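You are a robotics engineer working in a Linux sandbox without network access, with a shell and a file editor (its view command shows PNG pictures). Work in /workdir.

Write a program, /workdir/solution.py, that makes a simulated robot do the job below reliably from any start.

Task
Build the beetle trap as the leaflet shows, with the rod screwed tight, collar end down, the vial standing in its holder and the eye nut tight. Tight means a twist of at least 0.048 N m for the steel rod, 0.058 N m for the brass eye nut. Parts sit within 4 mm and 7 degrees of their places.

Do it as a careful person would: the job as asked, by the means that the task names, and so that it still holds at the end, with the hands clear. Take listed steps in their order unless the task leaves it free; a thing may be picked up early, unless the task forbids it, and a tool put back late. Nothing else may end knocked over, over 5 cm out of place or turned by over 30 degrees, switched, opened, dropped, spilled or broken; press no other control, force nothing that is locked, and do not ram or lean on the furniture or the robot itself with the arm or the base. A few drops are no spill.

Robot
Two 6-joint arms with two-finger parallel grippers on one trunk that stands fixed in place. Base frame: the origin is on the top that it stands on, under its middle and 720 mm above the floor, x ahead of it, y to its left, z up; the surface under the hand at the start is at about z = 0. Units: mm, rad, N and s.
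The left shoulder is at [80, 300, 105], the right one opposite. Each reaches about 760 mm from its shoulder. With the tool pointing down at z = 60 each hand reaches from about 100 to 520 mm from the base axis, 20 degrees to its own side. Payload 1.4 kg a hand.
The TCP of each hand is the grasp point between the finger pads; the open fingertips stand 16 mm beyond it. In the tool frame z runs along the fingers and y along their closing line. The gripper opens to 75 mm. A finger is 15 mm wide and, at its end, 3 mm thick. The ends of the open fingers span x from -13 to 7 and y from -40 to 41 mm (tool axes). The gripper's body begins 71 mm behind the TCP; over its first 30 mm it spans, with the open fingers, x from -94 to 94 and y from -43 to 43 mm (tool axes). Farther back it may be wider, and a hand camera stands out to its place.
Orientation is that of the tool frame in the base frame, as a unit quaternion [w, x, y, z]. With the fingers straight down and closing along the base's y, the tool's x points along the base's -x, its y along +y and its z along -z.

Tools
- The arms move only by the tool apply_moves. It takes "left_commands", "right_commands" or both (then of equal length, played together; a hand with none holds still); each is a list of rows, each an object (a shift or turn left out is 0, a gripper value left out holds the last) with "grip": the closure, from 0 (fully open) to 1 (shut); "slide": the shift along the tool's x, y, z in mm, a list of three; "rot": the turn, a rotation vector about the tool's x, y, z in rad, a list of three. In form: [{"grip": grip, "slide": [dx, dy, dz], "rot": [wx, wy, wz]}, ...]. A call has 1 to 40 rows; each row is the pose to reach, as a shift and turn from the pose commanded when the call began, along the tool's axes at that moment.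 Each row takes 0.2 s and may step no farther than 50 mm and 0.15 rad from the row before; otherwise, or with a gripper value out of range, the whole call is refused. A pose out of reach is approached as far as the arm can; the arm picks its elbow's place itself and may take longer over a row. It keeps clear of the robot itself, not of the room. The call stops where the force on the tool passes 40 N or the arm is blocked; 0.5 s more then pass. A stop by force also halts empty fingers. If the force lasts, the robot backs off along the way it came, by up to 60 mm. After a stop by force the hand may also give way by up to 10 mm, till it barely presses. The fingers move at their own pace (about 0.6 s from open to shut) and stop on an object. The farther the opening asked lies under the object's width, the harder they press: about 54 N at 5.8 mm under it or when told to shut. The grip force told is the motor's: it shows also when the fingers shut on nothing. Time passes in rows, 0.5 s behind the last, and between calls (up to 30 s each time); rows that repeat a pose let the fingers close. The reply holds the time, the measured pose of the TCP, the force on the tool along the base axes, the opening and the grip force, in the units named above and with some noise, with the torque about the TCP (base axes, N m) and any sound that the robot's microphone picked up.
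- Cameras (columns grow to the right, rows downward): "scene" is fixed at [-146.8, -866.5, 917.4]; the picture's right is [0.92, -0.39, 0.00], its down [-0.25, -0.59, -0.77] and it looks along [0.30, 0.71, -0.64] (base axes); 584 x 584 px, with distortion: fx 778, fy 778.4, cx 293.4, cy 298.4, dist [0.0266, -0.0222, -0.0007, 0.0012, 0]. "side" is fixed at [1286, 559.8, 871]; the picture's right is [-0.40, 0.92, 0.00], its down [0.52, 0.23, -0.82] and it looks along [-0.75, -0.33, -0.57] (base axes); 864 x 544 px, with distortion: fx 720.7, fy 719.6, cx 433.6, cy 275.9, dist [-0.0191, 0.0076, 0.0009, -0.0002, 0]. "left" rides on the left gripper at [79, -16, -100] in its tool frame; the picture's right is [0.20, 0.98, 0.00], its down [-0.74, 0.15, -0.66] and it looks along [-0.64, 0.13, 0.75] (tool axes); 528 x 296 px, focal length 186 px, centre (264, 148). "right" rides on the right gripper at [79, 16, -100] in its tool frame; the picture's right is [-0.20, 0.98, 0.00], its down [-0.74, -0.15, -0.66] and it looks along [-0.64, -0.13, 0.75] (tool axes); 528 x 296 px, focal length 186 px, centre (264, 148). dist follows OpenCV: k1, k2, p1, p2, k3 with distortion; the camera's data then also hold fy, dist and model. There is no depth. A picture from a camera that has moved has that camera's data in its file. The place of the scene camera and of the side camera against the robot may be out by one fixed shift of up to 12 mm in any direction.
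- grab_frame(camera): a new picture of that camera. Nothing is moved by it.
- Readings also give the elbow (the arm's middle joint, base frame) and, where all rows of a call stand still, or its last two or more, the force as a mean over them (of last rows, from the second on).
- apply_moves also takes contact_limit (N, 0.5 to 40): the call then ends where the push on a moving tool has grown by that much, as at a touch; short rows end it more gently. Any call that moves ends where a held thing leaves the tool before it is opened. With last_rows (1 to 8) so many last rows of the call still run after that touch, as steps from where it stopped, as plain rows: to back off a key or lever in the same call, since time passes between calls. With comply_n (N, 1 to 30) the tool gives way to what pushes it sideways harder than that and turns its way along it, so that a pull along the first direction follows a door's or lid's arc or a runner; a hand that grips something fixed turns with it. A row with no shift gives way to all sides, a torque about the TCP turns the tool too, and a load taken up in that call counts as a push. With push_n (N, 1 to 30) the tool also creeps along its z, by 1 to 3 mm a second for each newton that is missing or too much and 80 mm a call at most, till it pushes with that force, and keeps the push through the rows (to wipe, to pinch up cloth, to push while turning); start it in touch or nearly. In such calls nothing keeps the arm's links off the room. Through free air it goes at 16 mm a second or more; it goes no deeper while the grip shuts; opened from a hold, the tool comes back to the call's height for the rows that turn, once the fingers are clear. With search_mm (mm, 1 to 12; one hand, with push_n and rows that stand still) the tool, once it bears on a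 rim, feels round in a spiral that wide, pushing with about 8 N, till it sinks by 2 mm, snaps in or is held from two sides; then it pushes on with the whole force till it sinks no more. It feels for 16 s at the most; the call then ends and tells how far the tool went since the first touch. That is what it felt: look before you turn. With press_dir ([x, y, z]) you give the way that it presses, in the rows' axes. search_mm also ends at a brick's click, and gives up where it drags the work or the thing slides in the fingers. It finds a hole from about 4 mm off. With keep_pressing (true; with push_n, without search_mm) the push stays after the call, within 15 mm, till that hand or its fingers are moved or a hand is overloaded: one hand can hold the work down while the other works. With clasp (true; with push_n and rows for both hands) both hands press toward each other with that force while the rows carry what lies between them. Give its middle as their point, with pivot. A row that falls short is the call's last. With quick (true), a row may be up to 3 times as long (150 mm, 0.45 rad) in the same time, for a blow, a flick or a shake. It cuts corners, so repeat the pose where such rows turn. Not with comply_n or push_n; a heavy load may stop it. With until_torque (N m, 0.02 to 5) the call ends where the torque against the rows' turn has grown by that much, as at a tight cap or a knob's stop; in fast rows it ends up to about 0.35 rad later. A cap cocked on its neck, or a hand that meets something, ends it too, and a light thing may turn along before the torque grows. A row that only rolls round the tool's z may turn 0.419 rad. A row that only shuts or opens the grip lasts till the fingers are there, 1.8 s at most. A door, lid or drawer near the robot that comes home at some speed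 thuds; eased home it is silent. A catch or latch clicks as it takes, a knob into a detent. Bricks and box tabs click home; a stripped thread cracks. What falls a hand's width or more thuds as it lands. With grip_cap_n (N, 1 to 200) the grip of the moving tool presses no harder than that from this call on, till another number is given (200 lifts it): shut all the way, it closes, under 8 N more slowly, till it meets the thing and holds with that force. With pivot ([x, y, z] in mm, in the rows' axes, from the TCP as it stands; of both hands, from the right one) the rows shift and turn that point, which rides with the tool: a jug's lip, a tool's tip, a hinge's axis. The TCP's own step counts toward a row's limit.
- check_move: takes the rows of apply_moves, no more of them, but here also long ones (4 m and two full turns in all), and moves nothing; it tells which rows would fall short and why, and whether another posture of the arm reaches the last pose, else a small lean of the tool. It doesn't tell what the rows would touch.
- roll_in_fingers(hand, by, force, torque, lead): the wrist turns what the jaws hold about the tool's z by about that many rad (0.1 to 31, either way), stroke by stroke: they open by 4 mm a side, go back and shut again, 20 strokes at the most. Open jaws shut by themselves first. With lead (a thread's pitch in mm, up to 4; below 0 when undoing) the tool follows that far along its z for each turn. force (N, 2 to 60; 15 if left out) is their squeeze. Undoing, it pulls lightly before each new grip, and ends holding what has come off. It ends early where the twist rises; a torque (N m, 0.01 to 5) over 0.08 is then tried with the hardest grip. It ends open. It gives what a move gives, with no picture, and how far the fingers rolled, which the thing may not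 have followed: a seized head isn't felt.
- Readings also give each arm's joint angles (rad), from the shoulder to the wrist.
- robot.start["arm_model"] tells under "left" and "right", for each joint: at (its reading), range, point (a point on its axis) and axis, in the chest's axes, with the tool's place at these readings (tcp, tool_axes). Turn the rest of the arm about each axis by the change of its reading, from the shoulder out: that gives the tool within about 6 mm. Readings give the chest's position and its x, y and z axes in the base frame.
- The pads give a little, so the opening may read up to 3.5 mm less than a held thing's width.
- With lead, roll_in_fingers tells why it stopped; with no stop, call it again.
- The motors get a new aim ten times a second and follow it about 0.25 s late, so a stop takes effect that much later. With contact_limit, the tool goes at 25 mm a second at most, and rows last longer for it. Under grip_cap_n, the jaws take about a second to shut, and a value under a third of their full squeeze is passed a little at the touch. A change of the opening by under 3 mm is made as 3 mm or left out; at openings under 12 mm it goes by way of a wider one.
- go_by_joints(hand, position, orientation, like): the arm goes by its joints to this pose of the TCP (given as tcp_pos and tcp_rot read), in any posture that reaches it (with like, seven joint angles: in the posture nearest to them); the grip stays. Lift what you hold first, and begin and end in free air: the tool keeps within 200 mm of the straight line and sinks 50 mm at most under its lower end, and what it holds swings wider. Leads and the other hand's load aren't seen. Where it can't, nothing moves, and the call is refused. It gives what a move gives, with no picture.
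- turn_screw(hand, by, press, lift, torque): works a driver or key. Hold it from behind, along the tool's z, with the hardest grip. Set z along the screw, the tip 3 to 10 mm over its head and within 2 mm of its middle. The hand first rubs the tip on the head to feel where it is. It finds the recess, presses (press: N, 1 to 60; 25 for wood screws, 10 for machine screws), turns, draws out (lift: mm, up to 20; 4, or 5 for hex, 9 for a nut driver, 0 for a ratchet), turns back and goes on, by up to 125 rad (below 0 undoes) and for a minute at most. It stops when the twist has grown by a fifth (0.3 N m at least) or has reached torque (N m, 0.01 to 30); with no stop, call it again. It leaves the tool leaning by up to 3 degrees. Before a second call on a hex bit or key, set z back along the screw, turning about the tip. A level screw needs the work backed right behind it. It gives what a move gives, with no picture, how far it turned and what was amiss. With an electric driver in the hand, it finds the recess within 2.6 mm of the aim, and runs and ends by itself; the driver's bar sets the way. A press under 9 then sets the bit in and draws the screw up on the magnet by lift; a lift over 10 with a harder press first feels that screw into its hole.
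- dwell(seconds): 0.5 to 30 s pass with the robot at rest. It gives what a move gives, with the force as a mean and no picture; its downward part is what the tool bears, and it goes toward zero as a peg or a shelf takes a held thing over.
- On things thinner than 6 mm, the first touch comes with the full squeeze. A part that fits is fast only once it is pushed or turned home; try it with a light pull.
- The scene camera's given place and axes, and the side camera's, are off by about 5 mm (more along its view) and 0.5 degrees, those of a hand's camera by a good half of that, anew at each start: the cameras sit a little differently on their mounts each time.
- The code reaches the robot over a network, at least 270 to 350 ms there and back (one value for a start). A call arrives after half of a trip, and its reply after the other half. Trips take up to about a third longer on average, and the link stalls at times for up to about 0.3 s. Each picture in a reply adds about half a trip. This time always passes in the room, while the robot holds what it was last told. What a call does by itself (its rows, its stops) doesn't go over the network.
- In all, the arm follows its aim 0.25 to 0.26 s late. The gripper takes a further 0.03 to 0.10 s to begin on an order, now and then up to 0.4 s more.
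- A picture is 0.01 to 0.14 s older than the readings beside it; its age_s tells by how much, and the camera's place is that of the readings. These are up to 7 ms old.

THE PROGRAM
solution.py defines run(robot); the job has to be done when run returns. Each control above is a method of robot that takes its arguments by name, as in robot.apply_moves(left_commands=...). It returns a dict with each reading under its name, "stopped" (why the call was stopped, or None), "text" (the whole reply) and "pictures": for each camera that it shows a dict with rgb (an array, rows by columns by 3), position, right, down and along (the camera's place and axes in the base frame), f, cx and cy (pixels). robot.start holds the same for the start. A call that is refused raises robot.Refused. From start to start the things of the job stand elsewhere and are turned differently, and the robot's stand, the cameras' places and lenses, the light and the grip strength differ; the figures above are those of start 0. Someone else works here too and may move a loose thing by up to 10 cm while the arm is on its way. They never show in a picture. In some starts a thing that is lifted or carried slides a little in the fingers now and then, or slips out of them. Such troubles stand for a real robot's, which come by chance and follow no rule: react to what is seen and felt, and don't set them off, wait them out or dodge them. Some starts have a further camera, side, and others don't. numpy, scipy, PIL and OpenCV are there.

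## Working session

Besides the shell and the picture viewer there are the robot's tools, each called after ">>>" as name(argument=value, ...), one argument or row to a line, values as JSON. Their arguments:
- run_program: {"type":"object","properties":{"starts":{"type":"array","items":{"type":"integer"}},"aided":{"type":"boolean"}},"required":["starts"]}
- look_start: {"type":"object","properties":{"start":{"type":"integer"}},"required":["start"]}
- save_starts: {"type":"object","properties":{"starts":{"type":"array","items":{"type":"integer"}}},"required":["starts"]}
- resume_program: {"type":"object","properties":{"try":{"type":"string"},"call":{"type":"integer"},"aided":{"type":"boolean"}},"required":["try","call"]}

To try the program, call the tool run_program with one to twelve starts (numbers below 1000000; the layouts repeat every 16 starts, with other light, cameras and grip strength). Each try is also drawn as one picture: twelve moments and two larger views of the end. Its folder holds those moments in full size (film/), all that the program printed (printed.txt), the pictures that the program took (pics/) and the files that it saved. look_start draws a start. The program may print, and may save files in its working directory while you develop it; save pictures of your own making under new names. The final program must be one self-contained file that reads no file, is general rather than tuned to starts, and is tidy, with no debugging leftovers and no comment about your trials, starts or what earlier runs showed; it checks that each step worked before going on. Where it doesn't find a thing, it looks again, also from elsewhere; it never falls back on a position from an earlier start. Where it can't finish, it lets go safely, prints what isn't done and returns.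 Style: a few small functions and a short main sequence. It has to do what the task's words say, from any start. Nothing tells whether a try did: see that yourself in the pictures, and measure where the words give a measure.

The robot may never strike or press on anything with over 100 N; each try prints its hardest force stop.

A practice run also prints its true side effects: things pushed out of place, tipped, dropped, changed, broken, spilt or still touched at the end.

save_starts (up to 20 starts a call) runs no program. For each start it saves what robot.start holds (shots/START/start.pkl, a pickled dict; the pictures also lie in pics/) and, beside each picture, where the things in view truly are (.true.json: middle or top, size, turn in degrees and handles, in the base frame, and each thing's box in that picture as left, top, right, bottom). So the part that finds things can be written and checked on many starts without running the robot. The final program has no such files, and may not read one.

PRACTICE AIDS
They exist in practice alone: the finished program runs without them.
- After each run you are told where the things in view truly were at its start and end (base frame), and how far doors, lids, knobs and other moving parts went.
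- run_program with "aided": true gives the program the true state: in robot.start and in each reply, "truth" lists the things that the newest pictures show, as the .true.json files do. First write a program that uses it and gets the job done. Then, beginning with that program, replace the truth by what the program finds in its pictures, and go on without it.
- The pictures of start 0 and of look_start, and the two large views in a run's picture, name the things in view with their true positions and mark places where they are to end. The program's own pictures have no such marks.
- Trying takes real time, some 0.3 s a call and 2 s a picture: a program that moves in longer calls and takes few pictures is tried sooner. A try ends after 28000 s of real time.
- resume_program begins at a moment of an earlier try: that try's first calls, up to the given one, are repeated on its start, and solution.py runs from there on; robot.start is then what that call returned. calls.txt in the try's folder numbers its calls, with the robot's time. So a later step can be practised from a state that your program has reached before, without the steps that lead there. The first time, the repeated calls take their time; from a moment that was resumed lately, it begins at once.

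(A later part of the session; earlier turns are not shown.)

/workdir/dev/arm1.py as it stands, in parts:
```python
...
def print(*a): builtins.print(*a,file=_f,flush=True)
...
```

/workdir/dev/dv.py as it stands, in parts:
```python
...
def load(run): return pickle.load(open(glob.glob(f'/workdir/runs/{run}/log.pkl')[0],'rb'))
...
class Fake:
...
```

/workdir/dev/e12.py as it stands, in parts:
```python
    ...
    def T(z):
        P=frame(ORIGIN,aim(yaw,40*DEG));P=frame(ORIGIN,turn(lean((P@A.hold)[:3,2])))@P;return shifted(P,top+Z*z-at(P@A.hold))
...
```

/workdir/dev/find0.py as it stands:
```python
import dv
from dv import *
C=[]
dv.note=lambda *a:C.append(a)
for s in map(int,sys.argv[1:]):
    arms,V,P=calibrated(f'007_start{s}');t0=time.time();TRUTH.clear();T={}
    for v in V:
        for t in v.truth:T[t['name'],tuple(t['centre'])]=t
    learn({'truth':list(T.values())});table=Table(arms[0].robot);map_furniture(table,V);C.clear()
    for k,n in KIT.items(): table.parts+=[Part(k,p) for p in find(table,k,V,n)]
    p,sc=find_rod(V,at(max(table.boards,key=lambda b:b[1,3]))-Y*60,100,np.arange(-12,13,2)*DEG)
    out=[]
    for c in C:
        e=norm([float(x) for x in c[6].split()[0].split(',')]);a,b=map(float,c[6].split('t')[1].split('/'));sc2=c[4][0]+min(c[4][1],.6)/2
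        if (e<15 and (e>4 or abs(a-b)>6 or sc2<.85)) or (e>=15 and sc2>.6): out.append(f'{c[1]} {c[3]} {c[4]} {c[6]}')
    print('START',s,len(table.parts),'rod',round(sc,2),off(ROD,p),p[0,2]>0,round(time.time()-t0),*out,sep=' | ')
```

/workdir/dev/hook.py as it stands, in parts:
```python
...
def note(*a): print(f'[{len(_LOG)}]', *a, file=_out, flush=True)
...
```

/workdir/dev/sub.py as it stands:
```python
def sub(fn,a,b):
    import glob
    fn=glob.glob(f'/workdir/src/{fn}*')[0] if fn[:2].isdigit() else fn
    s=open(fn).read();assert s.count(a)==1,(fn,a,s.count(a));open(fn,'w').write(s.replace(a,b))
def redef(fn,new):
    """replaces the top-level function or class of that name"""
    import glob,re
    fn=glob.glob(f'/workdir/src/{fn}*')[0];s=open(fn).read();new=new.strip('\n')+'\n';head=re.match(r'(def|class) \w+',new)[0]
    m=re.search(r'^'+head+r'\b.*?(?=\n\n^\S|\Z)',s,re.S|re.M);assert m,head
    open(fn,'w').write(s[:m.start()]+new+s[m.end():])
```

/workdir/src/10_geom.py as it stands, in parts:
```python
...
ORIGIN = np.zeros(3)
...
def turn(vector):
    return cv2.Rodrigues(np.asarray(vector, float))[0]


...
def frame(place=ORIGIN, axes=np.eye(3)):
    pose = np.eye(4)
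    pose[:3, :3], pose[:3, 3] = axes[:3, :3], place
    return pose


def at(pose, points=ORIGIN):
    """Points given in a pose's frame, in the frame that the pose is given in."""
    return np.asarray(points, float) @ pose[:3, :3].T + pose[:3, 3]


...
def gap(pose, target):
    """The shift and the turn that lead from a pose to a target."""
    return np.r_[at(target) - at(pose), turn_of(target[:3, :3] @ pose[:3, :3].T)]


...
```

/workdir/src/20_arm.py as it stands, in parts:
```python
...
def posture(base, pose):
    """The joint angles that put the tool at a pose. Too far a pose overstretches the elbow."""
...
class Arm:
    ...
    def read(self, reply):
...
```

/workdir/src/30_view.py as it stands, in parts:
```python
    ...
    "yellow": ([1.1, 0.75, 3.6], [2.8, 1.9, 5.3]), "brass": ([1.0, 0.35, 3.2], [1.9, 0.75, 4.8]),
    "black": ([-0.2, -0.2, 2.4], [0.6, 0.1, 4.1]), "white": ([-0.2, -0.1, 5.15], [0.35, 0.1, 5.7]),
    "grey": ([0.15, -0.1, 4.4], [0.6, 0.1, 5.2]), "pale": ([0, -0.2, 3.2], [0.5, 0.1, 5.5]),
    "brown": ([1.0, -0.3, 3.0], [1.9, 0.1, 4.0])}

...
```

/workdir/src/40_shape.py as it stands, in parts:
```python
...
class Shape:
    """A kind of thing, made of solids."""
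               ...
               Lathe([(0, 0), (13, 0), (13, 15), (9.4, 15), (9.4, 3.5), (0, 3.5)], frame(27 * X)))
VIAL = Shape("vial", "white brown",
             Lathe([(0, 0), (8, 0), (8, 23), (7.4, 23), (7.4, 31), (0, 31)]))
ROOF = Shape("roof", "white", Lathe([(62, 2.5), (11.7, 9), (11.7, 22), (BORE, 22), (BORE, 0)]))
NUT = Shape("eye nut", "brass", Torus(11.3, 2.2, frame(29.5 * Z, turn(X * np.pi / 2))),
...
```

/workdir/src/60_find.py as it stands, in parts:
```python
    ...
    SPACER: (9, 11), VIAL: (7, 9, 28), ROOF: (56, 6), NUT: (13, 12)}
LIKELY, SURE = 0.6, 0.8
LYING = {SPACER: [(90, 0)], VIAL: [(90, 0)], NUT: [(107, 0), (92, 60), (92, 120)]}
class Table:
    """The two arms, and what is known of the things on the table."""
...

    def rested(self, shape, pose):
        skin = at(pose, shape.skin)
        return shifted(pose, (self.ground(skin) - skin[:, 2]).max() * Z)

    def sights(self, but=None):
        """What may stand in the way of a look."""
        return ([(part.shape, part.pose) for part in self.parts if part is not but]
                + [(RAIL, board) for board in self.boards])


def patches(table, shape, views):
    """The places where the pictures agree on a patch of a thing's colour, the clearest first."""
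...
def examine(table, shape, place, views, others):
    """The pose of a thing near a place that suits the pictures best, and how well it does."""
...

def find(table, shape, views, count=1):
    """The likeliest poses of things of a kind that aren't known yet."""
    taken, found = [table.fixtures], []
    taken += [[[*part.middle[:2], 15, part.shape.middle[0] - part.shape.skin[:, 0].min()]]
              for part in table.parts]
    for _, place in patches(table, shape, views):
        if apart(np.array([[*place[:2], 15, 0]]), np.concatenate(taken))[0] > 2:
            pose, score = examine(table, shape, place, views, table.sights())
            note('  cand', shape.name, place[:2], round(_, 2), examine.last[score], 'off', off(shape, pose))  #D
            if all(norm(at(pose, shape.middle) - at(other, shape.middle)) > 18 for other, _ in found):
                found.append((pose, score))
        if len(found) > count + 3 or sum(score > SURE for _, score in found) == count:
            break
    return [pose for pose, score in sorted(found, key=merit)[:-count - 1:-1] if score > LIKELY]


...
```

View /workdir/pics/a.png

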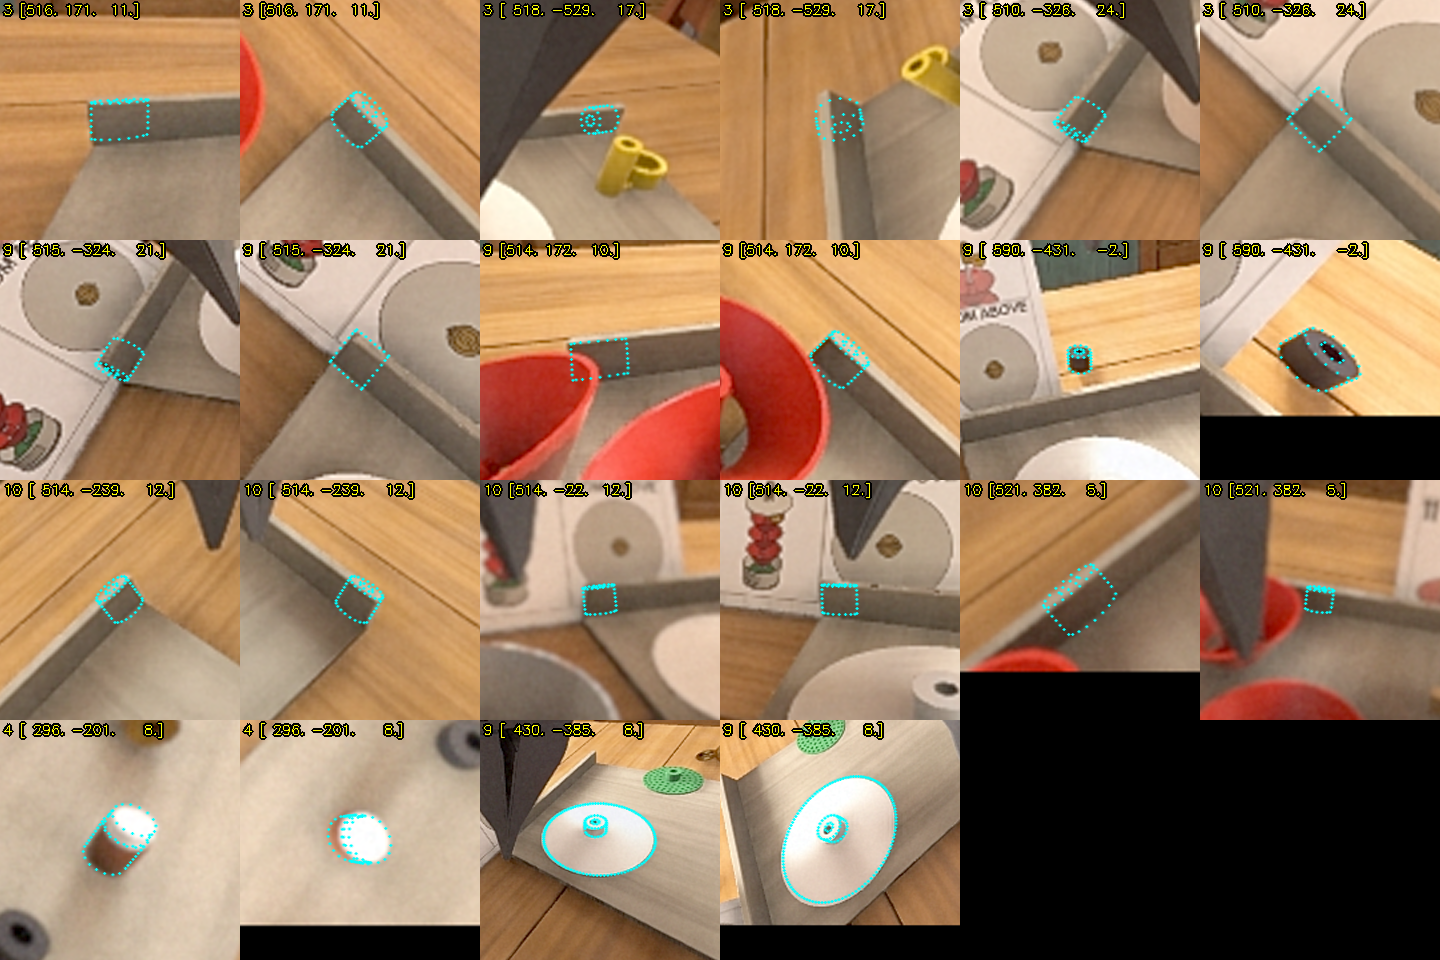

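```bash
cd /workdir && ./py - <<'E'
from sub import *
sub('30','''    "brown": ([1.0, -0.3, 3.0], [1.9, 0.1, 4.0])}''','''    "brown": ([1.0, -0.3, 3.0], [1.9, 0.1, 4.0]), "bright": ([-0.2, -0.1, 5.5], [0.3, 0.1, 5.7])}''')
sub('30','"black": ([-0.2, -0.2, 2.4], [0.6, 0.1, 4.1])','"black": ([-0.2, -0.2, 2.4], [0.6, 0.1, 4.2])')
sub('40','"white brown"','"white bright brown"')
sub('40','ROOF = Shape("roof", "white", ','ROOF = Shape("roof", "white bright",\n             ')
redef('60','''
def find(table, shape, views, count=1):
    """The likeliest poses of things of a kind that aren't known yet."""
    found = []
    for _, place in patches(table, shape, views):
        if table.vacant(place):
            pose, score = examine(table, shape, place, views, table.sights())
            middle = at(pose, shape.middle)
            if table.vacant(middle) and all(norm(middle - at(p, shape.middle)) > 18 for p, _ in found):
                note('  cand', shape.name, place[:2], len(found), examine.last[score], 'off', off(shape, pose))  #D
                found.append((pose, score))
        if len(found) > count + 5 or sum(score > SURE for _, score in found) == count:
            break
    return [pose for pose, score in sorted(found, key=merit)[:-count - 1:-1] if score > LIKELY]
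''')
sub('60','''    def rested(self''','''    def vacant(self, place):
        """Tells whether no known thing stands at a place."""
        taken = [[*part.middle, part.shape.skin[:, 1].max() - 5] for part in self.parts]
        taken = np.array([*taken, *self.fixtures[self.fixtures[:, 2] < 40]])
        return (norm(taken[:, :2] - place[:2], axis=1) - taken[:, 3]).min() > 3

    def rested(self''')
sub('60','LIKELY, SURE = 0.6, 0.8','LIKELY, SURE = 0.6, 0.72')
E
sed -i 's/sc2<.85/sc2<.74/' dev/find0.py
(./py dev/find0.py 0 1 2 3 4 5 > /tmp/p0 2>&1 & ./py dev/find0.py 6 7 8 9 10 11 > /tmp/p1 2>&1; wait); cat /tmp/p0 /tmp/p1; (./py dev/plan0.py 0 1 2 3 4 5 6 7 > /tmp/p0 2>&1 & ./py dev/plan0.py 8 9 10 11 12 13 14 15 > /tmp/p1 2>&1; wait); cat /tmp/p0 /tmp/p1
```

```text
START | 0 | 12 | rod | 1.26 | 1.0,-0.1,0.5 t90/90 | True | 23 | eye nut 0 [0.53 0.43] 6.3,-7.5,-2.3 t107/107
START | 1 | 12 | rod | 1.29 | 1.2,0.4,-0.9 t90/90 | True | 22
START | 2 | 12 | rod | 1.46 | 1.2,-1.3,-0.8 t90/90 | True | 23 | funnel 0 [0.68 0.9 ] -2.5,-3.4,2.5 t1/0
START | 3 | 12 | rod | 1.18 | 0.9,0.6,-1.5 t90/90 | True | 23
START | 4 | 12 | rod | 1.07 | 1.2,-2.1,-1.5 t90/90 | True | 23
START | 5 | 12 | rod | 1.13 | 1.8,0.9,-0.0 t90/90 | True | 24
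START | 6 | 12 | rod | 0.96 | 1.7,1.2,-1.0 t90/90 | True | 23 | funnel 0 [0.44 0.91] 0.2,1.2,-0.1 t2/0
START | 7 | 12 | rod | 1.04 | 2.6,0.2,-1.5 t90/90 | True | 25 | spacer 1 [0.66 0.76] 2.4,-2.1,-2.6 t2/0 | spacer 2 [0.73 0.89] 3.2,-1.8,-2.4 t3/0 | eye nut 0 [0.6  0.73] 4.7,-1.2,-2.7 t107/107
START | 8 | 12 | rod | 1.3 | 1.5,0.5,-0.1 t90/90 | True | 23
START | 9 | 12 | rod | 1.37 | 1.8,1.7,-0.7 t91/90 | True | 22 | strainer 0 [0.82 0.93] 0.4,4.9,3.0 t1/0 | holder 0 [0.64 0.33] 2.5,1.7,4.1 t1/0 | spacer 2 [0.69 0.24] 4.7,0.8,-2.4 t1/0
START | 10 | 12 | rod | 0.98 | 0.7,0.3,-0.1 t90/90 | True | 24
START | 11 | 12 | rod | 1.21 | 1.9,0.7,-1.7 t90/90 | True | 22
START 0 | str r 2.1 p45 | hol l 2.3 p50 | RELAY#1 eye [ 550. -134.]>[246. -54.] r 11.0 p140 | eye r 1.7 p80 | 7
START 1 | hol r 4.2 p50 | RELAY#0 via [ 261. -379.]>[150. -30.] r 0.7 p40 | RELAY#0 eye [486. -37.]>[390. 186.] r 5.0 p150 | eye l 1.8 p95 | 9
START 2 | RELAY#0 hol [ 500. -316.]>[174. -30.] r 2.8 p20 | eye r 4.3 p95 | 8
START 3 | rod l 1.6 p95 | fun r 4.6 p50 | hol r 2.6 p50 | RELAY#0 eye [ 192. -577.]>[ 198. -606.] r 4.1 p90 | 7
START 4 | hol r 6.3 p50 | eye r 1.8 p100 | 5
START 5 | spa r 2.0 p80 | fun r 4.9 p50 | RELAY#0 spa [ 149. -347.]>[270.  18.] r 2.7 p-20 | 6
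START 6 | RELAY#0 hol [ 154. -383.]>[150. -30.] r 2.2 p0 | RELAY#0 via [ 285. -386.]>[150. -30.] r 4.7 p100 | via l 2.1 p80 | eye r 1.6 p80 | 9
START 7 | eye r 4.4 p110 | 6
START 8 | hol l 4.6 p55 | eye r 2.0 p80 | 5
START 9 | RELAY#0 spa [ 585. -432.]>[ 414. -246.] r 3.7 p40 | eye r 2.1 p105 | 6
START 10 | RELAY#0 spa [ 260. -328.]>[174.  -6.] r 0.6 p40 | hol l 3.5 p50 | eye r 1.8 p100 | 9
START 11 | RELAY#0 hol [ 410. -360.]>[246.  42.] r 2.4 p40 | eye r 3.3 p80 | 9
START 12 | str l 2.4 p45 | eye r 2.1 p80 | 6
START 13 | RELAY#0 via [ 227. -379.]>[ 150. -126.] r 1.8 p10 | eye r 1.7 p80 | 8
START 14 | hol r 3.0 p45 | eye r 2.3 p85 | 5
START 15 | hol r 4.8 p50 | eye r 1.7 p80 | 5
```

```bash
cd /workdir && SPY=1 ./mk - 007_start1 58 && ./py - <<'E' 2>&1 | tail -20
import sys
sys.argv=['x','007_start1','58']
exec(open('dev/dry.py').read())
E
```

```text
[170] vantage 102.4 [ -35.02   37.19  337.81 -135.42   83.2  -127.03] 22.17599725560501
[170] vantage 106.9 [ 17.14  43.06 300.85 -69.    33.09 -10.91] 22.25109488295304
[170] inspect cup [] 0.0 [0. 0.] off 63.4,-767.3,-7.6 t0/0
[170] vantage 174.4 [ -41.65   49.09  171.51 -146.79   14.42  -44.55] -54.93321317324655
[170] vantage 169.6 [ 24.32  58.83 164.56 -57.48   5.25 -16.91] -54.84495290390373
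[170] vantage 120.4 [ -44.56   47.79  390.42 -133.32   12.61  -52.04] 22.12290575202332
[170] vantage 126.7 [ -14.72   59.51  369.83 -103.93   -3.91  -47.92] 22.009499430206077
[170] inspect cup [] 0.0 [0. 0.] off -287.3,-823.4,-7.6 t0/0
Traceback (most recent call last):
  File "<stdin>", line 3, in <module>
  File "<string>", line 29, in <module>
  File "/workdir/solution.py", line 1638, in run
    survey(table)
    ~~~~~~^^^^^^^
  File "/workdir/solution.py", line 1187, in survey
    table.trap = locate(table, CUP)
                 ~~~~~~^^^^^^^^^^^^
  File "/workdir/solution.py", line 1239, in locate
    raise Trouble(f"the {shape.name} is nowhere to be seen")
offline.Trouble: the cup is nowhere to be seen
```

>>> resume_program(
  try="007_start1",
  call=58,
  aided=true,
)

```text
start 1: the program crashed; ended at 384 s after 138 calls; force stops 0; side effects: none; picture: runs/021_start1/film.png
truly, at the start (base frame, mm): white collecting cup middle [360.0, 29.0, 25.0], turned 40.0 degrees; green strainer middle [123.0, -45.0, 8.0], turned 21.0 degrees; black spacer middle [243.0, -95.0, 8.0], turned -92.0 degrees; red funnel middle [194.0, 405.0, 16.0], turned -119.0 degrees; black spacer middle [374.0, -77.0, 8.0], turned -56.0 degrees; red funnel middle [365.0, 252.0, 24.0], turned -90.0 degrees; black spacer middle [223.0, -345.0, 16.0], turned 66.0 degrees; red funnel middle [448.0, 393.0, 21.0], turned -102.0 degrees; yellow lure holder middle [526.0, -397.0, 19.0], turned -46.0 degrees; brown lure vial middle [261.0, -379.0, 16.0], turned 85.0 degrees; white rain roof middle [427.0, -278.0, 19.0], turned 179.0 degrees; steel rod middle [367.0, 171.0, 24.0], turned -90.0 degrees; brass eye nut middle [486.0, -37.0, 9.0], turned 161.0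 degrees; funnel board middle [365.0, 260.0, 15.0], turned -90.0 degrees; roof board middle [365.0, -230.0, 15.0], turned -90.0 degrees; beetle trap leaflet middle [616.0, 15.0, 133.0], turned -90.0 degrees
truly, at the end (base frame, mm): white collecting cup middle [372.0, 28.0, 25.0], turned 7.0 degrees; green strainer middle [123.0, -45.0, 8.0], turned 21.0 degrees; black spacer middle [243.0, -95.0, 8.0], turned -92.0 degrees; red funnel middle [194.0, 405.0, 16.0], turned -119.0 degrees; black spacer middle [374.0, -77.0, 8.0], turned -56.0 degrees; red funnel middle [365.0, 252.0, 24.0], turned -90.0 degrees; black spacer middle [223.0, -345.0, 16.0], turned 66.0 degrees; red funnel middle [448.0, 393.0, 21.0], turned -102.0 degrees; yellow lure holder middle [526.0, -397.0, 19.0], turned -46.0 degrees; brown lure vial middle [261.0, -379.0, 16.0], turned 85.0 degrees; white rain roof middle [427.0, -278.0, 19.0], turned 179.0 degrees; steel rod middle [372.0, 28.0, 135.0], turned 164.0 degrees; brass eye nut middle [486.0, -37.0, 9.0], turned 161.0 degrees; beetle trap leaflet middle [616.0, 15.0, 133.0], turned -90.0 degrees; funnel board middle [365.0, 260.0, 15.0], turned -90.0 degrees; roof board middle [365.0, -230.0, 15.0], turned -90.0 degrees
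truly, parts that move: corn mill crank turns from 0 (shut) to 360 (open) degrees: -0 at the start, -0 to -0 on the way, -0 at the end
Traceback (most recent call last):
  File "solution.py", line 1727, in run
    try: _run(robot)
         ~~~~^^^^^^^
  File "solution.py", line 1642, in run
    step(table, *arguments)
    ~~~~^^^^^^^^^^^^^^^^^^^
  File "solution.py", line 1614, in tighten
    stroke(arm, poses, width, force, 3)
    ~~~~~~^^^^^^^^^^^^^^^^^^^^^^^^^^^^^
  File "solution.py", line 1600, in stroke
    raise Trouble("the fingers missed their hold")
<run_path>.Trouble: the fingers missed their hold
```

```bash
cd /workdir && grep -v "cand\|board\|route" runs/021_start1/out.txt | cut -c1-200 | head -70
```

```text
[58] leaflet [518.8   14.96   0.22]
[58] SURVEYED ('funnel', '-0.3,-0.1,2.4 t0/0') ('funnel', '0.3,-1.5,1.7 t1/0') ('funnel', '-0.8,-1.1,0.8 t15/14') ('roof', '-0.3,-0.3,0.2 t0/0') ('strainer', '0.4,0.6,0.5 t1/0') ('cup', '0.3,0.2,-0.1 
[59] vantage 0.5 [-27.15  46.22 191.75 -67.67  20.36  18.7 ] 23.399395759395073
[61] vantage 0.5 [ 29.2   54.43 189.16 -20.94  12.17   4.68] 27.731491974661033
[63] inspect cup ['left', 'left'] 0.8 [0.5  0.87] off 1.0,-0.3,-1.4 t1/0
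[63] ===== 0 stand the rod in the cup t 127.6 cpu 34
[63] vantage 0.9 [-28.08  46.98 236.51 -51.82  19.9   15.6 ] 56.72516633847198
[65] vantage 0.8 [ 28.46  56.36 233.08  14.89  10.48  30.46] 64.67198635673176
[67] inspect rod ['left', 'left'] 1.22 None off 1.7,-0.6,-0.9 t90/90
[69] chosen rod left 0.6 pitch 80 q [-18.  37. -10.  73.  -4. -18.]
[72] last look [ 1.27 -0.08 -0.1 ] [0.65 0.79] off 3.0,-0.6,-1.0 t90/90
[74] settled 1 [-1.72  0.6  -0.39] [ 0.18 -0.09  0.1 ] [ -3.5   14.75 -11.46   5.24  -8.51  -2.81]
[75] settled 0 [-0.68 -0.7   0.16] [ 0.06 -0.23 -0.17] [ -3.5   14.75 -11.46   5.24  -8.51  -2.81]
[76] gripped 6.8
[81] settled 2 [-1.27  0.07 -1.45] [-0.28 -0.07  0.1 ] [  2.74   1.04  -0.52 -20.81   2.13  -6.67]
[81] vantage 1.1 [-36.62  40.3  151.44  27.84  39.45  65.14] 22.277347965860244
[83] vantage 2.0 [ 39.19  39.4  164.29  51.33   9.44  18.46] 22.06421304373954
[85]   anchor [-1.19  0.25  1.55] scores [0.62 0.59] rest [0.11 0.11] off -0.2,-0.0,0.2 t1/0
[85]   gauge rod 0.71 [-2.34 -1.15 -3.   -0.25  0.4  32.51] off 0.5,-0.0,0.8 t1/0
[87] settled 1 [-0.63  0.48 -0.14] [ 0.04 -0.05 -0.11] [  3.34   1.31  -1.28 -22.02   0.88   2.05]
[87] vantage 1.9 [-36.78  40.1  163.81 -33.18   9.78   8.83] 22.05528499571014
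[89] vantage 2.0 [ 37.93  42.06 166.24  18.78  11.1  -18.99] 22.193615725057615
[91]   anchor [-1.42 -1.43  2.28] scores [0.53 0.59] rest [0.7  0.71] off -1.6,-1.5,2.4 t1/0
[91]   gauge rod 0.69 [-0.59 -1.35  1.23  0.4   0.18  0.54] off 0.2,-1.8,1.9 t0/0
[95] settled 3 [-0.37  0.99  0.05] [-0.18 -0.09 -0.12] [  2.79  -5.74 -11.42 -15.55  -3.47   0.1 ]
[95] vantage 2.2 [-33.7   43.26 164.3  -25.76   4.56  16.74] 22.10646886847188
[97] vantage 0.7 [ 39.92  40.26 142.18 107.25  45.45  68.38] 22.610452214912918
[99]   anchor [-0.62  1.6   0.21] scores [0.52 0.51] rest [0.17 0.15] off -2.2,0.1,2.7 t1/0
[99]   gauge rod 0.7 [-0.84  1.51  0.   -0.08 -0.18 -0.29] off -0.9,-0.2,2.6 t0/0
[110] settled 9 [-0.12  0.61 -0.17] [-0.09 -0.15  0.06] [  7.86  -3.01 -15.68 -13.01  -6.64  -0.77]
[111]   sunk [ 1.75 -2.53 -0.48] [0.3 1.7 0.6]
[112]   sunk [ 1.8  -2.59 -0.75] [ 0.3 -0.5  0.3]
[113]   sunk [ 1.67 -2.49 -1.07] [-0.2  1.4  2.7]
[114]   sunk [ 1.52 -2.27 -1.39] [ 0.5 -0.4  1.8]
[116] settled 0 [-0.2   1.15  0.72] [-0.18 -0.2  -0.02] [  7.86  -3.01 -15.68 -13.01  -6.64  -0.77]
[116] vantage 2.3 [-37.03  42.38 170.48 -76.24   5.81 -38.09] 22.38042867307226
[118] vantage 1.8 [ 39.69  41.88 164.01  86.     5.43  57.6 ] 22.113710676811884
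[120]   anchor [ 0.19  0.42 -0.96] scores [0.52 0.5 ] rest [0.62 0.63] off -2.0,0.5,1.7 t1/0
[120]   gauge rod 0.7 [-0.45 -0.07 -0.47  0.2   0.53  0.53] off -0.1,-0.6,1.5 t1/0
[129] settled 8 [0.03 0.25 0.51] [-0.05  0.04 -0.15] [  4.11   2.79 -16.45 -16.26  -2.34   1.84]
[130]   sunk [ 2.73 -3.53 -0.16] [-0.5  0.8  0.8]
[131]   sunk [ 2.36 -3.4  -0.03] [-0.1  3.2 -3.2]
[132]   sunk [ 2.29 -3.34 -0.72] [-0.6 -1.5  0.1]
[133]   sunk [ 2.11 -3.78 -1.05] [-2.5  6.   2.2]
[135] settled 0 [-0.17  0.7  -0.2 ] [-0.4  -0.01  0.02] [  4.11   2.79 -16.45 -16.26  -2.34   1.84]
[135] vantage 2.0 [-34.81  39.47 165.11 -22.45   9.24  18.85] 22.710130283475532
[137] vantage 1.0 [ 37.27  37.76 147.31 102.48  43.13  64.32] 22.041262501527246
[139]   anchor [ 1.53 -0.63 -0.79] scores [0.55 0.59] rest [0.31 0.32] off -0.5,-0.1,0.9 t1/0
[139]   gauge rod 0.73 [ 1.85  0.22 -0.61 -0.12 -0.22  0.3 ] off 0.2,-1.2,1.3 t0/1
[140] settled 0 [0.46 1.08 0.27] [-0.23  0.22  0.01] [  4.11   2.79 -16.45 -16.26  -2.34   1.84]
[140] vantage 1.0 [-38.31  40.75 149.98  28.07  43.57  68.63] 22.275908592068287
[142] vantage 1.2 [ 38.83  40.46 152.73 101.58  37.01  60.79] 22.15130431528386
[144]   anchor [-1.18  0.18  1.05] scores [0.57 0.55] rest [0.47 0.46] off -1.7,0.1,2.0 t1/0
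[144]   gauge rod 0.78 [-0.98  0.22  0.77 -0.27 -0.18 -0.69] off -0.8,0.2,2.4 t0/1
[151] settled 6 [-0.13  0.31 -0.6 ] [-0.04  0.03  0.05] [  1.28   2.57  -9.93 -19.03  -1.02  -7.37]
[152]   sunk [ 0.21 -0.34 -6.63] [ 0.   1.1 -0.2]
[155] ===== 1 screw the rod tight t 311.8 cpu 58
[161] settled 1 [0.22 1.35 0.15] [-0.05  0.19 -0.27] [-0.62  9.74 -7.32  2.78  4.62 -1.76]
[164]   stroke 6.4 0.18 [-6.3  0.1  1.6] [ 0.18 -0.37 -0.57]
[167]    spy [([358.0, 28.0, 25.0], 31.0, 0)] [([358.0, 28.0, 136.0], 86.0, 0)] [([486.0, -37.0, 9.0], 161.0, 107)]
[169] settled 0 [-0.82  0.41 -0.56] [-0.22  0.16 -0.02] [-0.62  9.74 -7.32  2.78  4.62 -1.76]
[172]   stroke 6.8 0.06 [-3.6  0.3  1.9] [ 2.37  0.92 -1.18]
[175]    spy [([360.0, 30.0, 25.0], 26.0, 0)] [([360.0, 30.0, 136.0], -10.0, 0)] [([486.0, -37.0, 9.0], 161.0, 107)]
[178] settled 1 [-0.1   0.31 -0.02] [ 0.04  0.25 -0.02] [  0.13  11.59 -11.8    3.4    2.    -4.6 ]
[181]   stroke 6.4 0.1 [-4.7  1.5  0.8] [ 5.26  2.   -0.1 ]
[184]    spy [([365.0, 30.0, 25.0], 19.0, 0)] [([365.0, 30.0, 135.0], -104.0, 0)] [([486.0, -37.0, 9.0], 161.0, 107)]
[186] settled 0 [-0.3  -0.42 -0.56] [0.04 0.01 0.06] [  0.13  11.59 -11.8    3.4    2.    -4.6 ]
[189]   stroke 6.4 0.1 [-6.4  2.2  2.2] [ 8.02  2.4  -0.1 ]
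[192]    spy [([372.0, 28.0, 25.0], 7.0, 0)] [([372.0, 28.0, 135.0], 163.0, 0)] [([486.0, -37.0, 9.0], 161.0, 107)]
[194] settled 0 [ 0.02 -0.47 -0.45] [ 0.09  0.01 -0.13] [  0.13  11.59 -11.8    3.4    2.    -4.6 ]
```

```bash
cd /workdir && cat > dev/trace.py <<'E'
from dv import *
def trace_run(run):
    """yields (n, name, arm, cmd joints per row, motors, reply) for each moving call"""
    start,L,K=load(run);T=Table(Fake(start));arms=T.arms
    for n,(m,k,d) in enumerate(L,1):
        if 'left_tcp_pos' not in d or m=='check_move':continue
        for a in arms:
            a.read(d);h=a.name;rows=None
            if m=='go_by_joints' and k['hand']==h: w,x,y,z=k['orientation'];a.sent=frame(k['position'],Rotation.from_quat([x,y,z,w]).as_matrix());a.in_step=True
            elif h+'_commands' in k:
                P=[a.sent@frame(r.get('slide',ORIGIN),turn(r.get('rot',ORIGIN))) for r in k[h+'_commands']];a.sent=P[-1];rows=np.array([posture(frame(a.foot),p) for p in P])
            if d['stopped']:a.sent=a.told;a.in_step=False
            yield n,m,a,rows,d
E
./py - <<'E'
from trace import *
E
mv dev/trace.py dev/tr.py; ./py - <<'E'
from tr import *
pc=pm=None
for n,m,a,rows,d in trace_run('021_start1'):
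    if a.name!='left':continue
    c=posture(frame(a.foot),a.sent)
    if (92<=n<=112 or 185<=n<=194) and (rows is not None or abs(a.motors-pm).max()>.0015): print(n,d['t'],0 if rows is None else len(rows),'dc',((c-pc)*1000).round(1),'dm',((a.motors-pm)*1000).round(1),'lag',((c-a.motors)*1000).round(0),'tcp',at(a.told).round(1))
    pc,pm=c,a.motors
E
```

```text
92 188.0 1 dc [-1.7 -8.5  7.6 -5.6  1.4 -2.1] dm [ -1.3  -0.8  13.3 -15.9   2.2   2. ] lag [  3.  -5.  -9. -14.  -3.  -1.] tcp [350.2  32.2 166.2]
93 189.1 1 dc [-0.5 -5.2 -5.8  6.8 -2.2 -1.6] dm [-1.7 -2.9 -0.1  3.  -0.2 -0.1] lag [  5.  -8. -14. -10.  -5.  -2.] tcp [349.5  32.  166.7]
94 190.2 1 dc [-0.  -2.3 -4.6  3.6 -1.8 -1.3] dm [ 3.7 -4.6 -7.7 13.6 -3.4 -5.1] lag [  1.  -5. -11. -20.  -3.   2.] tcp [350.2  32.3 168.9]
95 191.3 1 dc [-0.   0.5  0.3 -4.  -0.4  0.9] dm [-4.2 -0.9 -1.4 -0.6  3.3  3.1] lag [  5.  -4.  -9. -23.  -7.  -0.] tcp [349.5  31.5 170. ]
100 209.4 1 dc [ 2.4  6.5  1.9 -4.8 -2.7 -1.4] dm [ 0.3  0.1  1.5 -5.4 -1.1  0.3] lag [  7.   3.  -9. -22.  -8.  -2.] tcp [349.8  31.4 170.5]
101 210.8 1 dc [ 2.3  6.7  2.1 -5.4 -4.2 -1.1] dm [ -4.5   9.3   1.4 -14.3   3.6  -0.1] lag [ 13.  -0.  -8. -13. -16.  -3.] tcp [349.7  29.4 169.5]
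102 211.9 1 dc [ 4.1 -0.6  0.8  4.9 -4.8 -0.9] dm [ 6.8  1.1  1.4  6.2 -7.  -3. ] lag [ 11.  -2.  -9. -15. -14.  -1.] tcp [350.6  30.8 167.1]
103 213.0 1 dc [ 1.6 -1.  -0.1  0.7 -1.   0.2] dm [-1.  -0.2 -0.2 -0.1  2.   0. ] lag [ 13.  -3.  -9. -14. -17.  -1.] tcp [350.5  30.8 167.3]
104 214.1 1 dc [ 1.3 -0.7 -0.   0.6 -0.9  0.1] dm [ 4.4 -1.5  5.3 -2.3 -6.2 -0.1] lag [ 10.  -2. -14. -11. -12.  -1.] tcp [350.7  31.9 165.9]
105 215.2 1 dc [-0.  -0.1 -2.2  1.5  0.8  0.1] dm [-1.1  0.7 -0.5  0.6  2.   0. ] lag [ 11.  -3. -16. -10. -13.  -0.] tcp [350.6  31.8 165.8]
106 216.3 1 dc [-0.  -0.4 -1.9  1.2  0.8  0.1] dm [ 0.2  0.1 -0.3 -0.1 -0.  -0. ] lag [ 11.  -3. -17.  -9. -12.  -0.] tcp [350.7  31.8 165.9]
107 217.4 1 dc [-0.  -0.5 -1.8  1.3  0.8  0.1] dm [ 4.6 -0.1 -2.2  3.  -4.7  0.1] lag [  6.  -3. -17. -11.  -6.  -0.] tcp [351.7  32.3 166.2]
108 218.4 1 dc [-1.5 -0.4 -0.9  0.1  1.9  0.1] dm [-0.6  0.4 -0.2 -0.1  1.6 -0.1] lag [  5.  -4. -18. -10.  -6.   0.] tcp [351.7  32.3 166.2]
109 219.6 1 dc [-1.5 -0.6 -0.8  0.1  1.9  0.2] dm [-4.5 -2.3 -3.9  6.6  1.1  0. ] lag [  8.  -3. -15. -17.  -5.   0.] tcp [350.6  31.1 167.4]
110 220.6 1 dc [-1.   0.3  0.7 -2.5  1.6  0.2] dm [ 1.6 -0.5  0.5 -0.7 -1.4 -0.1] lag [  6.  -2. -14. -19.  -2.   0.] tcp [350.9  31.4 167.5]
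111 222.9 7 dc [  0.   22.8  26.2 -49.   -0.    0. ] dm [ -2.6  14.   18.4 -49.3   1.9   1.2] lag [  8.   7.  -7. -18.  -4.  -1.] tcp [351.1  29.9 164.6]
112 223.9 1 dc [-0.   4.6  5.3 20.4 -1.8  0. ] dm [ 0.3 -0.1  3.5 -5.8 -0.5 -0.1] lag [ 8. 12. -5.  8. -6. -1.] tcp [351.   30.1 164.3]
185 366.3 14 dc [ -703.      7.3   -26.     57.6  2165.2 -1322.9] dm [ -713.8     5.1   -22.4    62.3  2159.2 -1321. ] lag [  3.  10. -13.   6.   1.  -3.] tcp [350.2  24.9 133.7]
186 367.4 1 dc [ 0. -0. -0.  0.  0.  0.] dm [ 0.4 -0.3 -0.   0.1 -0.3 -0. ] lag [  3.  11. -13.   6.   1.  -3.] tcp [350.3  25.  133.8]
187 368.7 1 dc [0. 0. 0. 0. 0. 0.] dm [ -1.4   5.2  -9.9  19.6   9.3 -13.9] lag [  4.   5.  -3. -14.  -8.  10.] tcp [350.3  25.5 134.1]
188 369.8 1 dc [ -0.1   6.6   6.4  16.1 -13.7  -0. ] dm [-0.6 -0.1  4.  -7.5  0.7  3.9] lag [  5.  12.  -1.  10. -22.   7.] tcp [350.2  25.5 133.6]
189 373.4 14 dc [  702.9    -0.7    32.5   -40.2 -2125.9  1322.9] dm [  712.6   -20.7    38.9   -99.1 -2135.   1324.3] lag [ -5.  32.  -7.  69. -13.   5.] tcp [364.1  34.1 131. ]
190 374.5 1 dc [  0.1 -13.3 -12.9 -33.6 -25.6  -0. ] dm [-0.9 -1.  -2.9  4.7 -2.5  5.9] lag [ -4.  20. -17.  31. -36.  -1.] tcp [363.8  33.7 132. ]
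191 375.8 1 dc [0. 0. 0. 0. 0. 0.] dm [  1.    9.   -4.    4.6 -18.9  -0.1] lag [ -5.  11. -13.  26. -17.  -1.] tcp [362.   32.7 131.1]
193 380.1 14 dc [ -703.      7.3   -26.     57.6  2165.2 -1322.9] dm [ -708.5    10.5   -29.2    81.4  2148.8 -1323.2] lag [  0.   8. -10.   2.  -1.  -0.] tcp [351.2  25.6 133.6]
194 381.3 1 dc [ 0. -0.  0.  0. -0.  0.] dm [-2.4 -0.7 -0.7  1.4 -0.4 -2. ] lag [ 3.  8. -9.  1. -0.  2.] tcp [350.5  24.8 133.9]
```

```bash
cd /workdir && ./py - <<'E'
from tr import *
for n,m,a,rows,d in trace_run('021_start1'):
    if a.name!='left':continue
    if (78<=n<=152) and rows is not None and not(111<n<117 or 130<n<136): print(n,len(rows),'cmd',at(a.sent).round(1),'tcp',at(a.told).round(1),'lag',(gap(a.told,a.sent)*[1,1,1,1000,1000,1000]).round(1))
E
```

```text
78 19 cmd [350.8  30.8 214.6] tcp [348.7  32.1 205.8] lag [  2.1  -1.3   8.8 -32.5 -16.8   9.5]
79 4 cmd [351.3  30.1 171.5] tcp [349.4  31.1 167.7] lag [  1.9  -1.    3.8 -25.5 -11.1   8.5]
80 1 cmd [352.4  29.1 174.5] tcp [349.6  29.2 169.7] lag [  2.8  -0.1   4.8 -23.9 -10.    6.3]
81 1 cmd [353.1  29.4 175.6] tcp [350.6  29.9 170. ] lag [  2.5  -0.5   5.6 -28.5 -12.3   6.3]
86 1 cmd [353.2  29.8 173.1] tcp [351.5  31.  168.4] lag [  1.7  -1.2   4.7 -16.4 -15.   -0.1]
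87 1 cmd [353.6  29.9 173.6] tcp [350.4  30.6 168.8] lag [  3.2  -0.7   4.8 -18.2 -15.7   4.3]
92 1 cmd [352.3  30.8 174.6] tcp [350.2  32.2 166.2] lag [  2.1  -1.4   8.4 -24.8 -16.1   0.7]
93 1 cmd [352.1  30.2 177.6] tcp [349.5  32.  166.7] lag [  2.6  -1.8  10.9 -29.1 -17.    0.3]
94 1 cmd [352.2  29.5 179.7] tcp [350.2  32.3 168.9] lag [  2.   -2.8  10.8 -27.4 -19.9  -4. ]
95 1 cmd [352.3  29.2 180.2] tcp [349.5  31.5 170. ] lag [  2.8  -2.3  10.2 -32.3 -20.5  -2.1]
100 1 cmd [353.   29.  177.9] tcp [349.8  31.4 170.5] lag [  3.2  -2.4   7.4 -25.7 -14.4  -0.3]
101 1 cmd [353.6  28.6 175.6] tcp [349.7  29.4 169.5] lag [  3.9  -0.8   6.1 -22.3  -9.2  -2. ]
102 1 cmd [354.   29.5 174.4] tcp [350.6  30.8 167.1] lag [  3.4  -1.3   7.3 -22.6 -12.   -3. ]
103 1 cmd [354.3  29.9 174.7] tcp [350.5  30.8 167.3] lag [  3.8  -0.9   7.4 -23.1 -11.9  -3.4]
104 1 cmd [354.6  30.3 174.8] tcp [350.7  31.9 165.9] lag [  3.9  -1.6   8.9 -25.  -14.5  -2.1]
105 1 cmd [354.8  30.2 175.5] tcp [350.6  31.8 165.8] lag [  4.2  -1.6   9.7 -24.8 -14.3  -3.3]
106 1 cmd [355.   30.1 176.2] tcp [350.7  31.8 165.9] lag [  4.3  -1.7  10.3 -25.5 -15.1  -2.6]
107 1 cmd [355.1  30.  176.9] tcp [351.7  32.3 166.2] lag [  3.4  -2.3  10.7 -25.6 -16.6   0. ]
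108 1 cmd [354.9  29.8 177.5] tcp [351.7  32.3 166.2] lag [  3.2  -2.5  11.3 -26.5 -17.3  -1.6]
109 1 cmd [354.7  29.5 178.1] tcp [350.6  31.1 167.4] lag [  4.1  -1.6  10.7 -29.  -19.3   2.8]
110 1 cmd [354.6  29.4 178.2] tcp [350.9  31.4 167.5] lag [  3.7  -2.   10.7 -27.3 -18.9   2.2]
111 7 cmd [354.8  29.1 168.6] tcp [351.1  29.9 164.6] lag [  3.7  -0.8   4.  -16.9 -10.3   5.4]
121 1 cmd [353.9  30.4 177.6] tcp [350.7  31.7 172.2] lag [  3.2  -1.3   5.4 -22.7 -14.7   2.6]
122 1 cmd [353.1  30.4 173.5] tcp [350.9  31.8 167.8] lag [  2.2  -1.4   5.7 -16.2 -11.3   2.9]
123 1 cmd [352.4  30.4 173. ] tcp [350.3  32.8 165.7] lag [  2.1  -2.4   7.3 -19.2 -14.5   3.2]
124 1 cmd [352.2  30.1 173.7] tcp [349.   31.5 165.3] lag [  3.2  -1.4   8.4 -21.6 -16.4   6.4]
125 1 cmd [352.5  30.2 174.4] tcp [349.3  32.3 165.4] lag [  3.2  -2.1   9.  -21.5 -17.3   6.6]
126 1 cmd [352.9  30.2 175.1] tcp [348.9  32.5 165.7] lag [  4.   -2.3   9.4 -22.  -16.1   3.3]
127 1 cmd [353.2  29.9 175.6] tcp [349.   32.5 165.7] lag [  4.2  -2.6   9.9 -23.3 -17.1   1.1]
128 1 cmd [353.5  29.7 176.2] tcp [350.1  33.4 166.2] lag [  3.4  -3.7  10.  -27.1 -19.1  -1. ]
129 1 cmd [353.7  29.4 176.5] tcp [349.6  31.9 167.6] lag [  4.1  -2.5   8.9 -23.5 -15.8  -1. ]
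130 7 cmd [353.9  29.1 166.9] tcp [351.4  30.6 164.3] lag [ 2.5 -1.5  2.6 -9.5 -6.1 -1. ]
140 1 cmd [353.9  28.3 178.9] tcp [350.7  32.  169.7] lag [  3.2  -3.7   9.2 -26.3 -14.    0.1]
145 1 cmd [354.2  27.5 176.7] tcp [351.2  31.5 169.1] lag [  3.   -4.    7.6 -25.3 -16.7  -1.4]
146 1 cmd [354.   26.9 175.2] tcp [351.   30.  167.5] lag [  3.   -3.1   7.7 -24.7 -13.4   2.2]
147 1 cmd [353.6  26.9 175.1] tcp [351.4  30.5 167.5] lag [  2.2  -3.6   7.6 -27.6 -13.7  -0.2]
148 1 cmd [353.2  26.9 174.9] tcp [350.5  29.5 167.5] lag [  2.7  -2.6   7.4 -29.2 -12.9   3.6]
149 1 cmd [353.1  27.  174.9] tcp [350.9  29.8 167.7] lag [  2.2  -2.8   7.2 -30.2 -12.6   0.8]
150 1 cmd [352.9  27.1 174.7] tcp [350.6  29.6 167.5] lag [  2.3  -2.5   7.2 -27.7 -11.5   1.9]
151 1 cmd [352.8  27.3 174.6] tcp [349.9  30.1 166.7] lag [  2.9  -2.8   7.9 -28.3 -11.4   4.1]
152 7 cmd [352.9  27.1 165. ] tcp [349.9  29.7 158.1] lag [  3.   -2.6   6.9 -26.   -9.5   2.2]
```

```bash
cd /workdir; ls; ls src dev runs; wc -l src/*.py; cat mk
```

```text
__pycache__
dev
mk
pics
py
runs
shots
solution.py
src
start0
tab.py
dev:
arm0.py
arm1.py
ba0.py
base0.py
drift.py
dry.py
dv.py
e10.py
e11.py
e12.py
e13.py
e2.py
e3.py
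e4.py
e5.py
e6.py
e7.py
e8.py
e9.py
eng0.py
find0.py
hook.py
hook_old.py
kin.py
lib.py
pics.py
plan0.py
sub.py
tr.py
ut.py

runs:
002_start9
003_start0
004_start0
004_start12
004_start13
005_start14
007_start0
007_start1
007_start10
007_start11
007_start2
007_start3
007_start4
007_start5
007_start6
007_start7
007_start8
007_start9
008_start1
009_start1
010_start1
011_start1
012_start1
013_start1
014_start1
015_start1
016_start1
017_start1
018_start1
019_start1
020_start1
021_start1

src:
10_geom.py
20_arm.py
30_view.py
35_calib.py
40_shape.py
50_room.py
60_find.py
65_look.py
70_hand.py
80_build.py
90_main.py
  106 src/10_geom.py
  199 src/20_arm.py
  108 src/30_view.py
  106 src/35_calib.py
  242 src/40_shape.py
  195 src/50_room.py
  183 src/60_find.py
   86 src/65_look.py
  171 src/70_hand.py
  202 src/80_build.py
   27 src/90_main.py
 1625 total
#!/bin/bash
# [STOP=n] [SPY=1] mk [experiment.py] [try call]
cd /workdir
{ for f in src/*.py; do cat $f; echo; echo; done; [ -n "$1" ] && [ "$1" != - ] && cat dev/$1; echo; if [ -n "$2" ]; then echo "REPLAY=('$2',$3)"; else echo REPLAY=None; fi; echo "STOP=${STOP:-99};SPY=${SPY:-0}"; cat dev/hook.py; } > solution.py
python3 -m py_compile solution.py
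```

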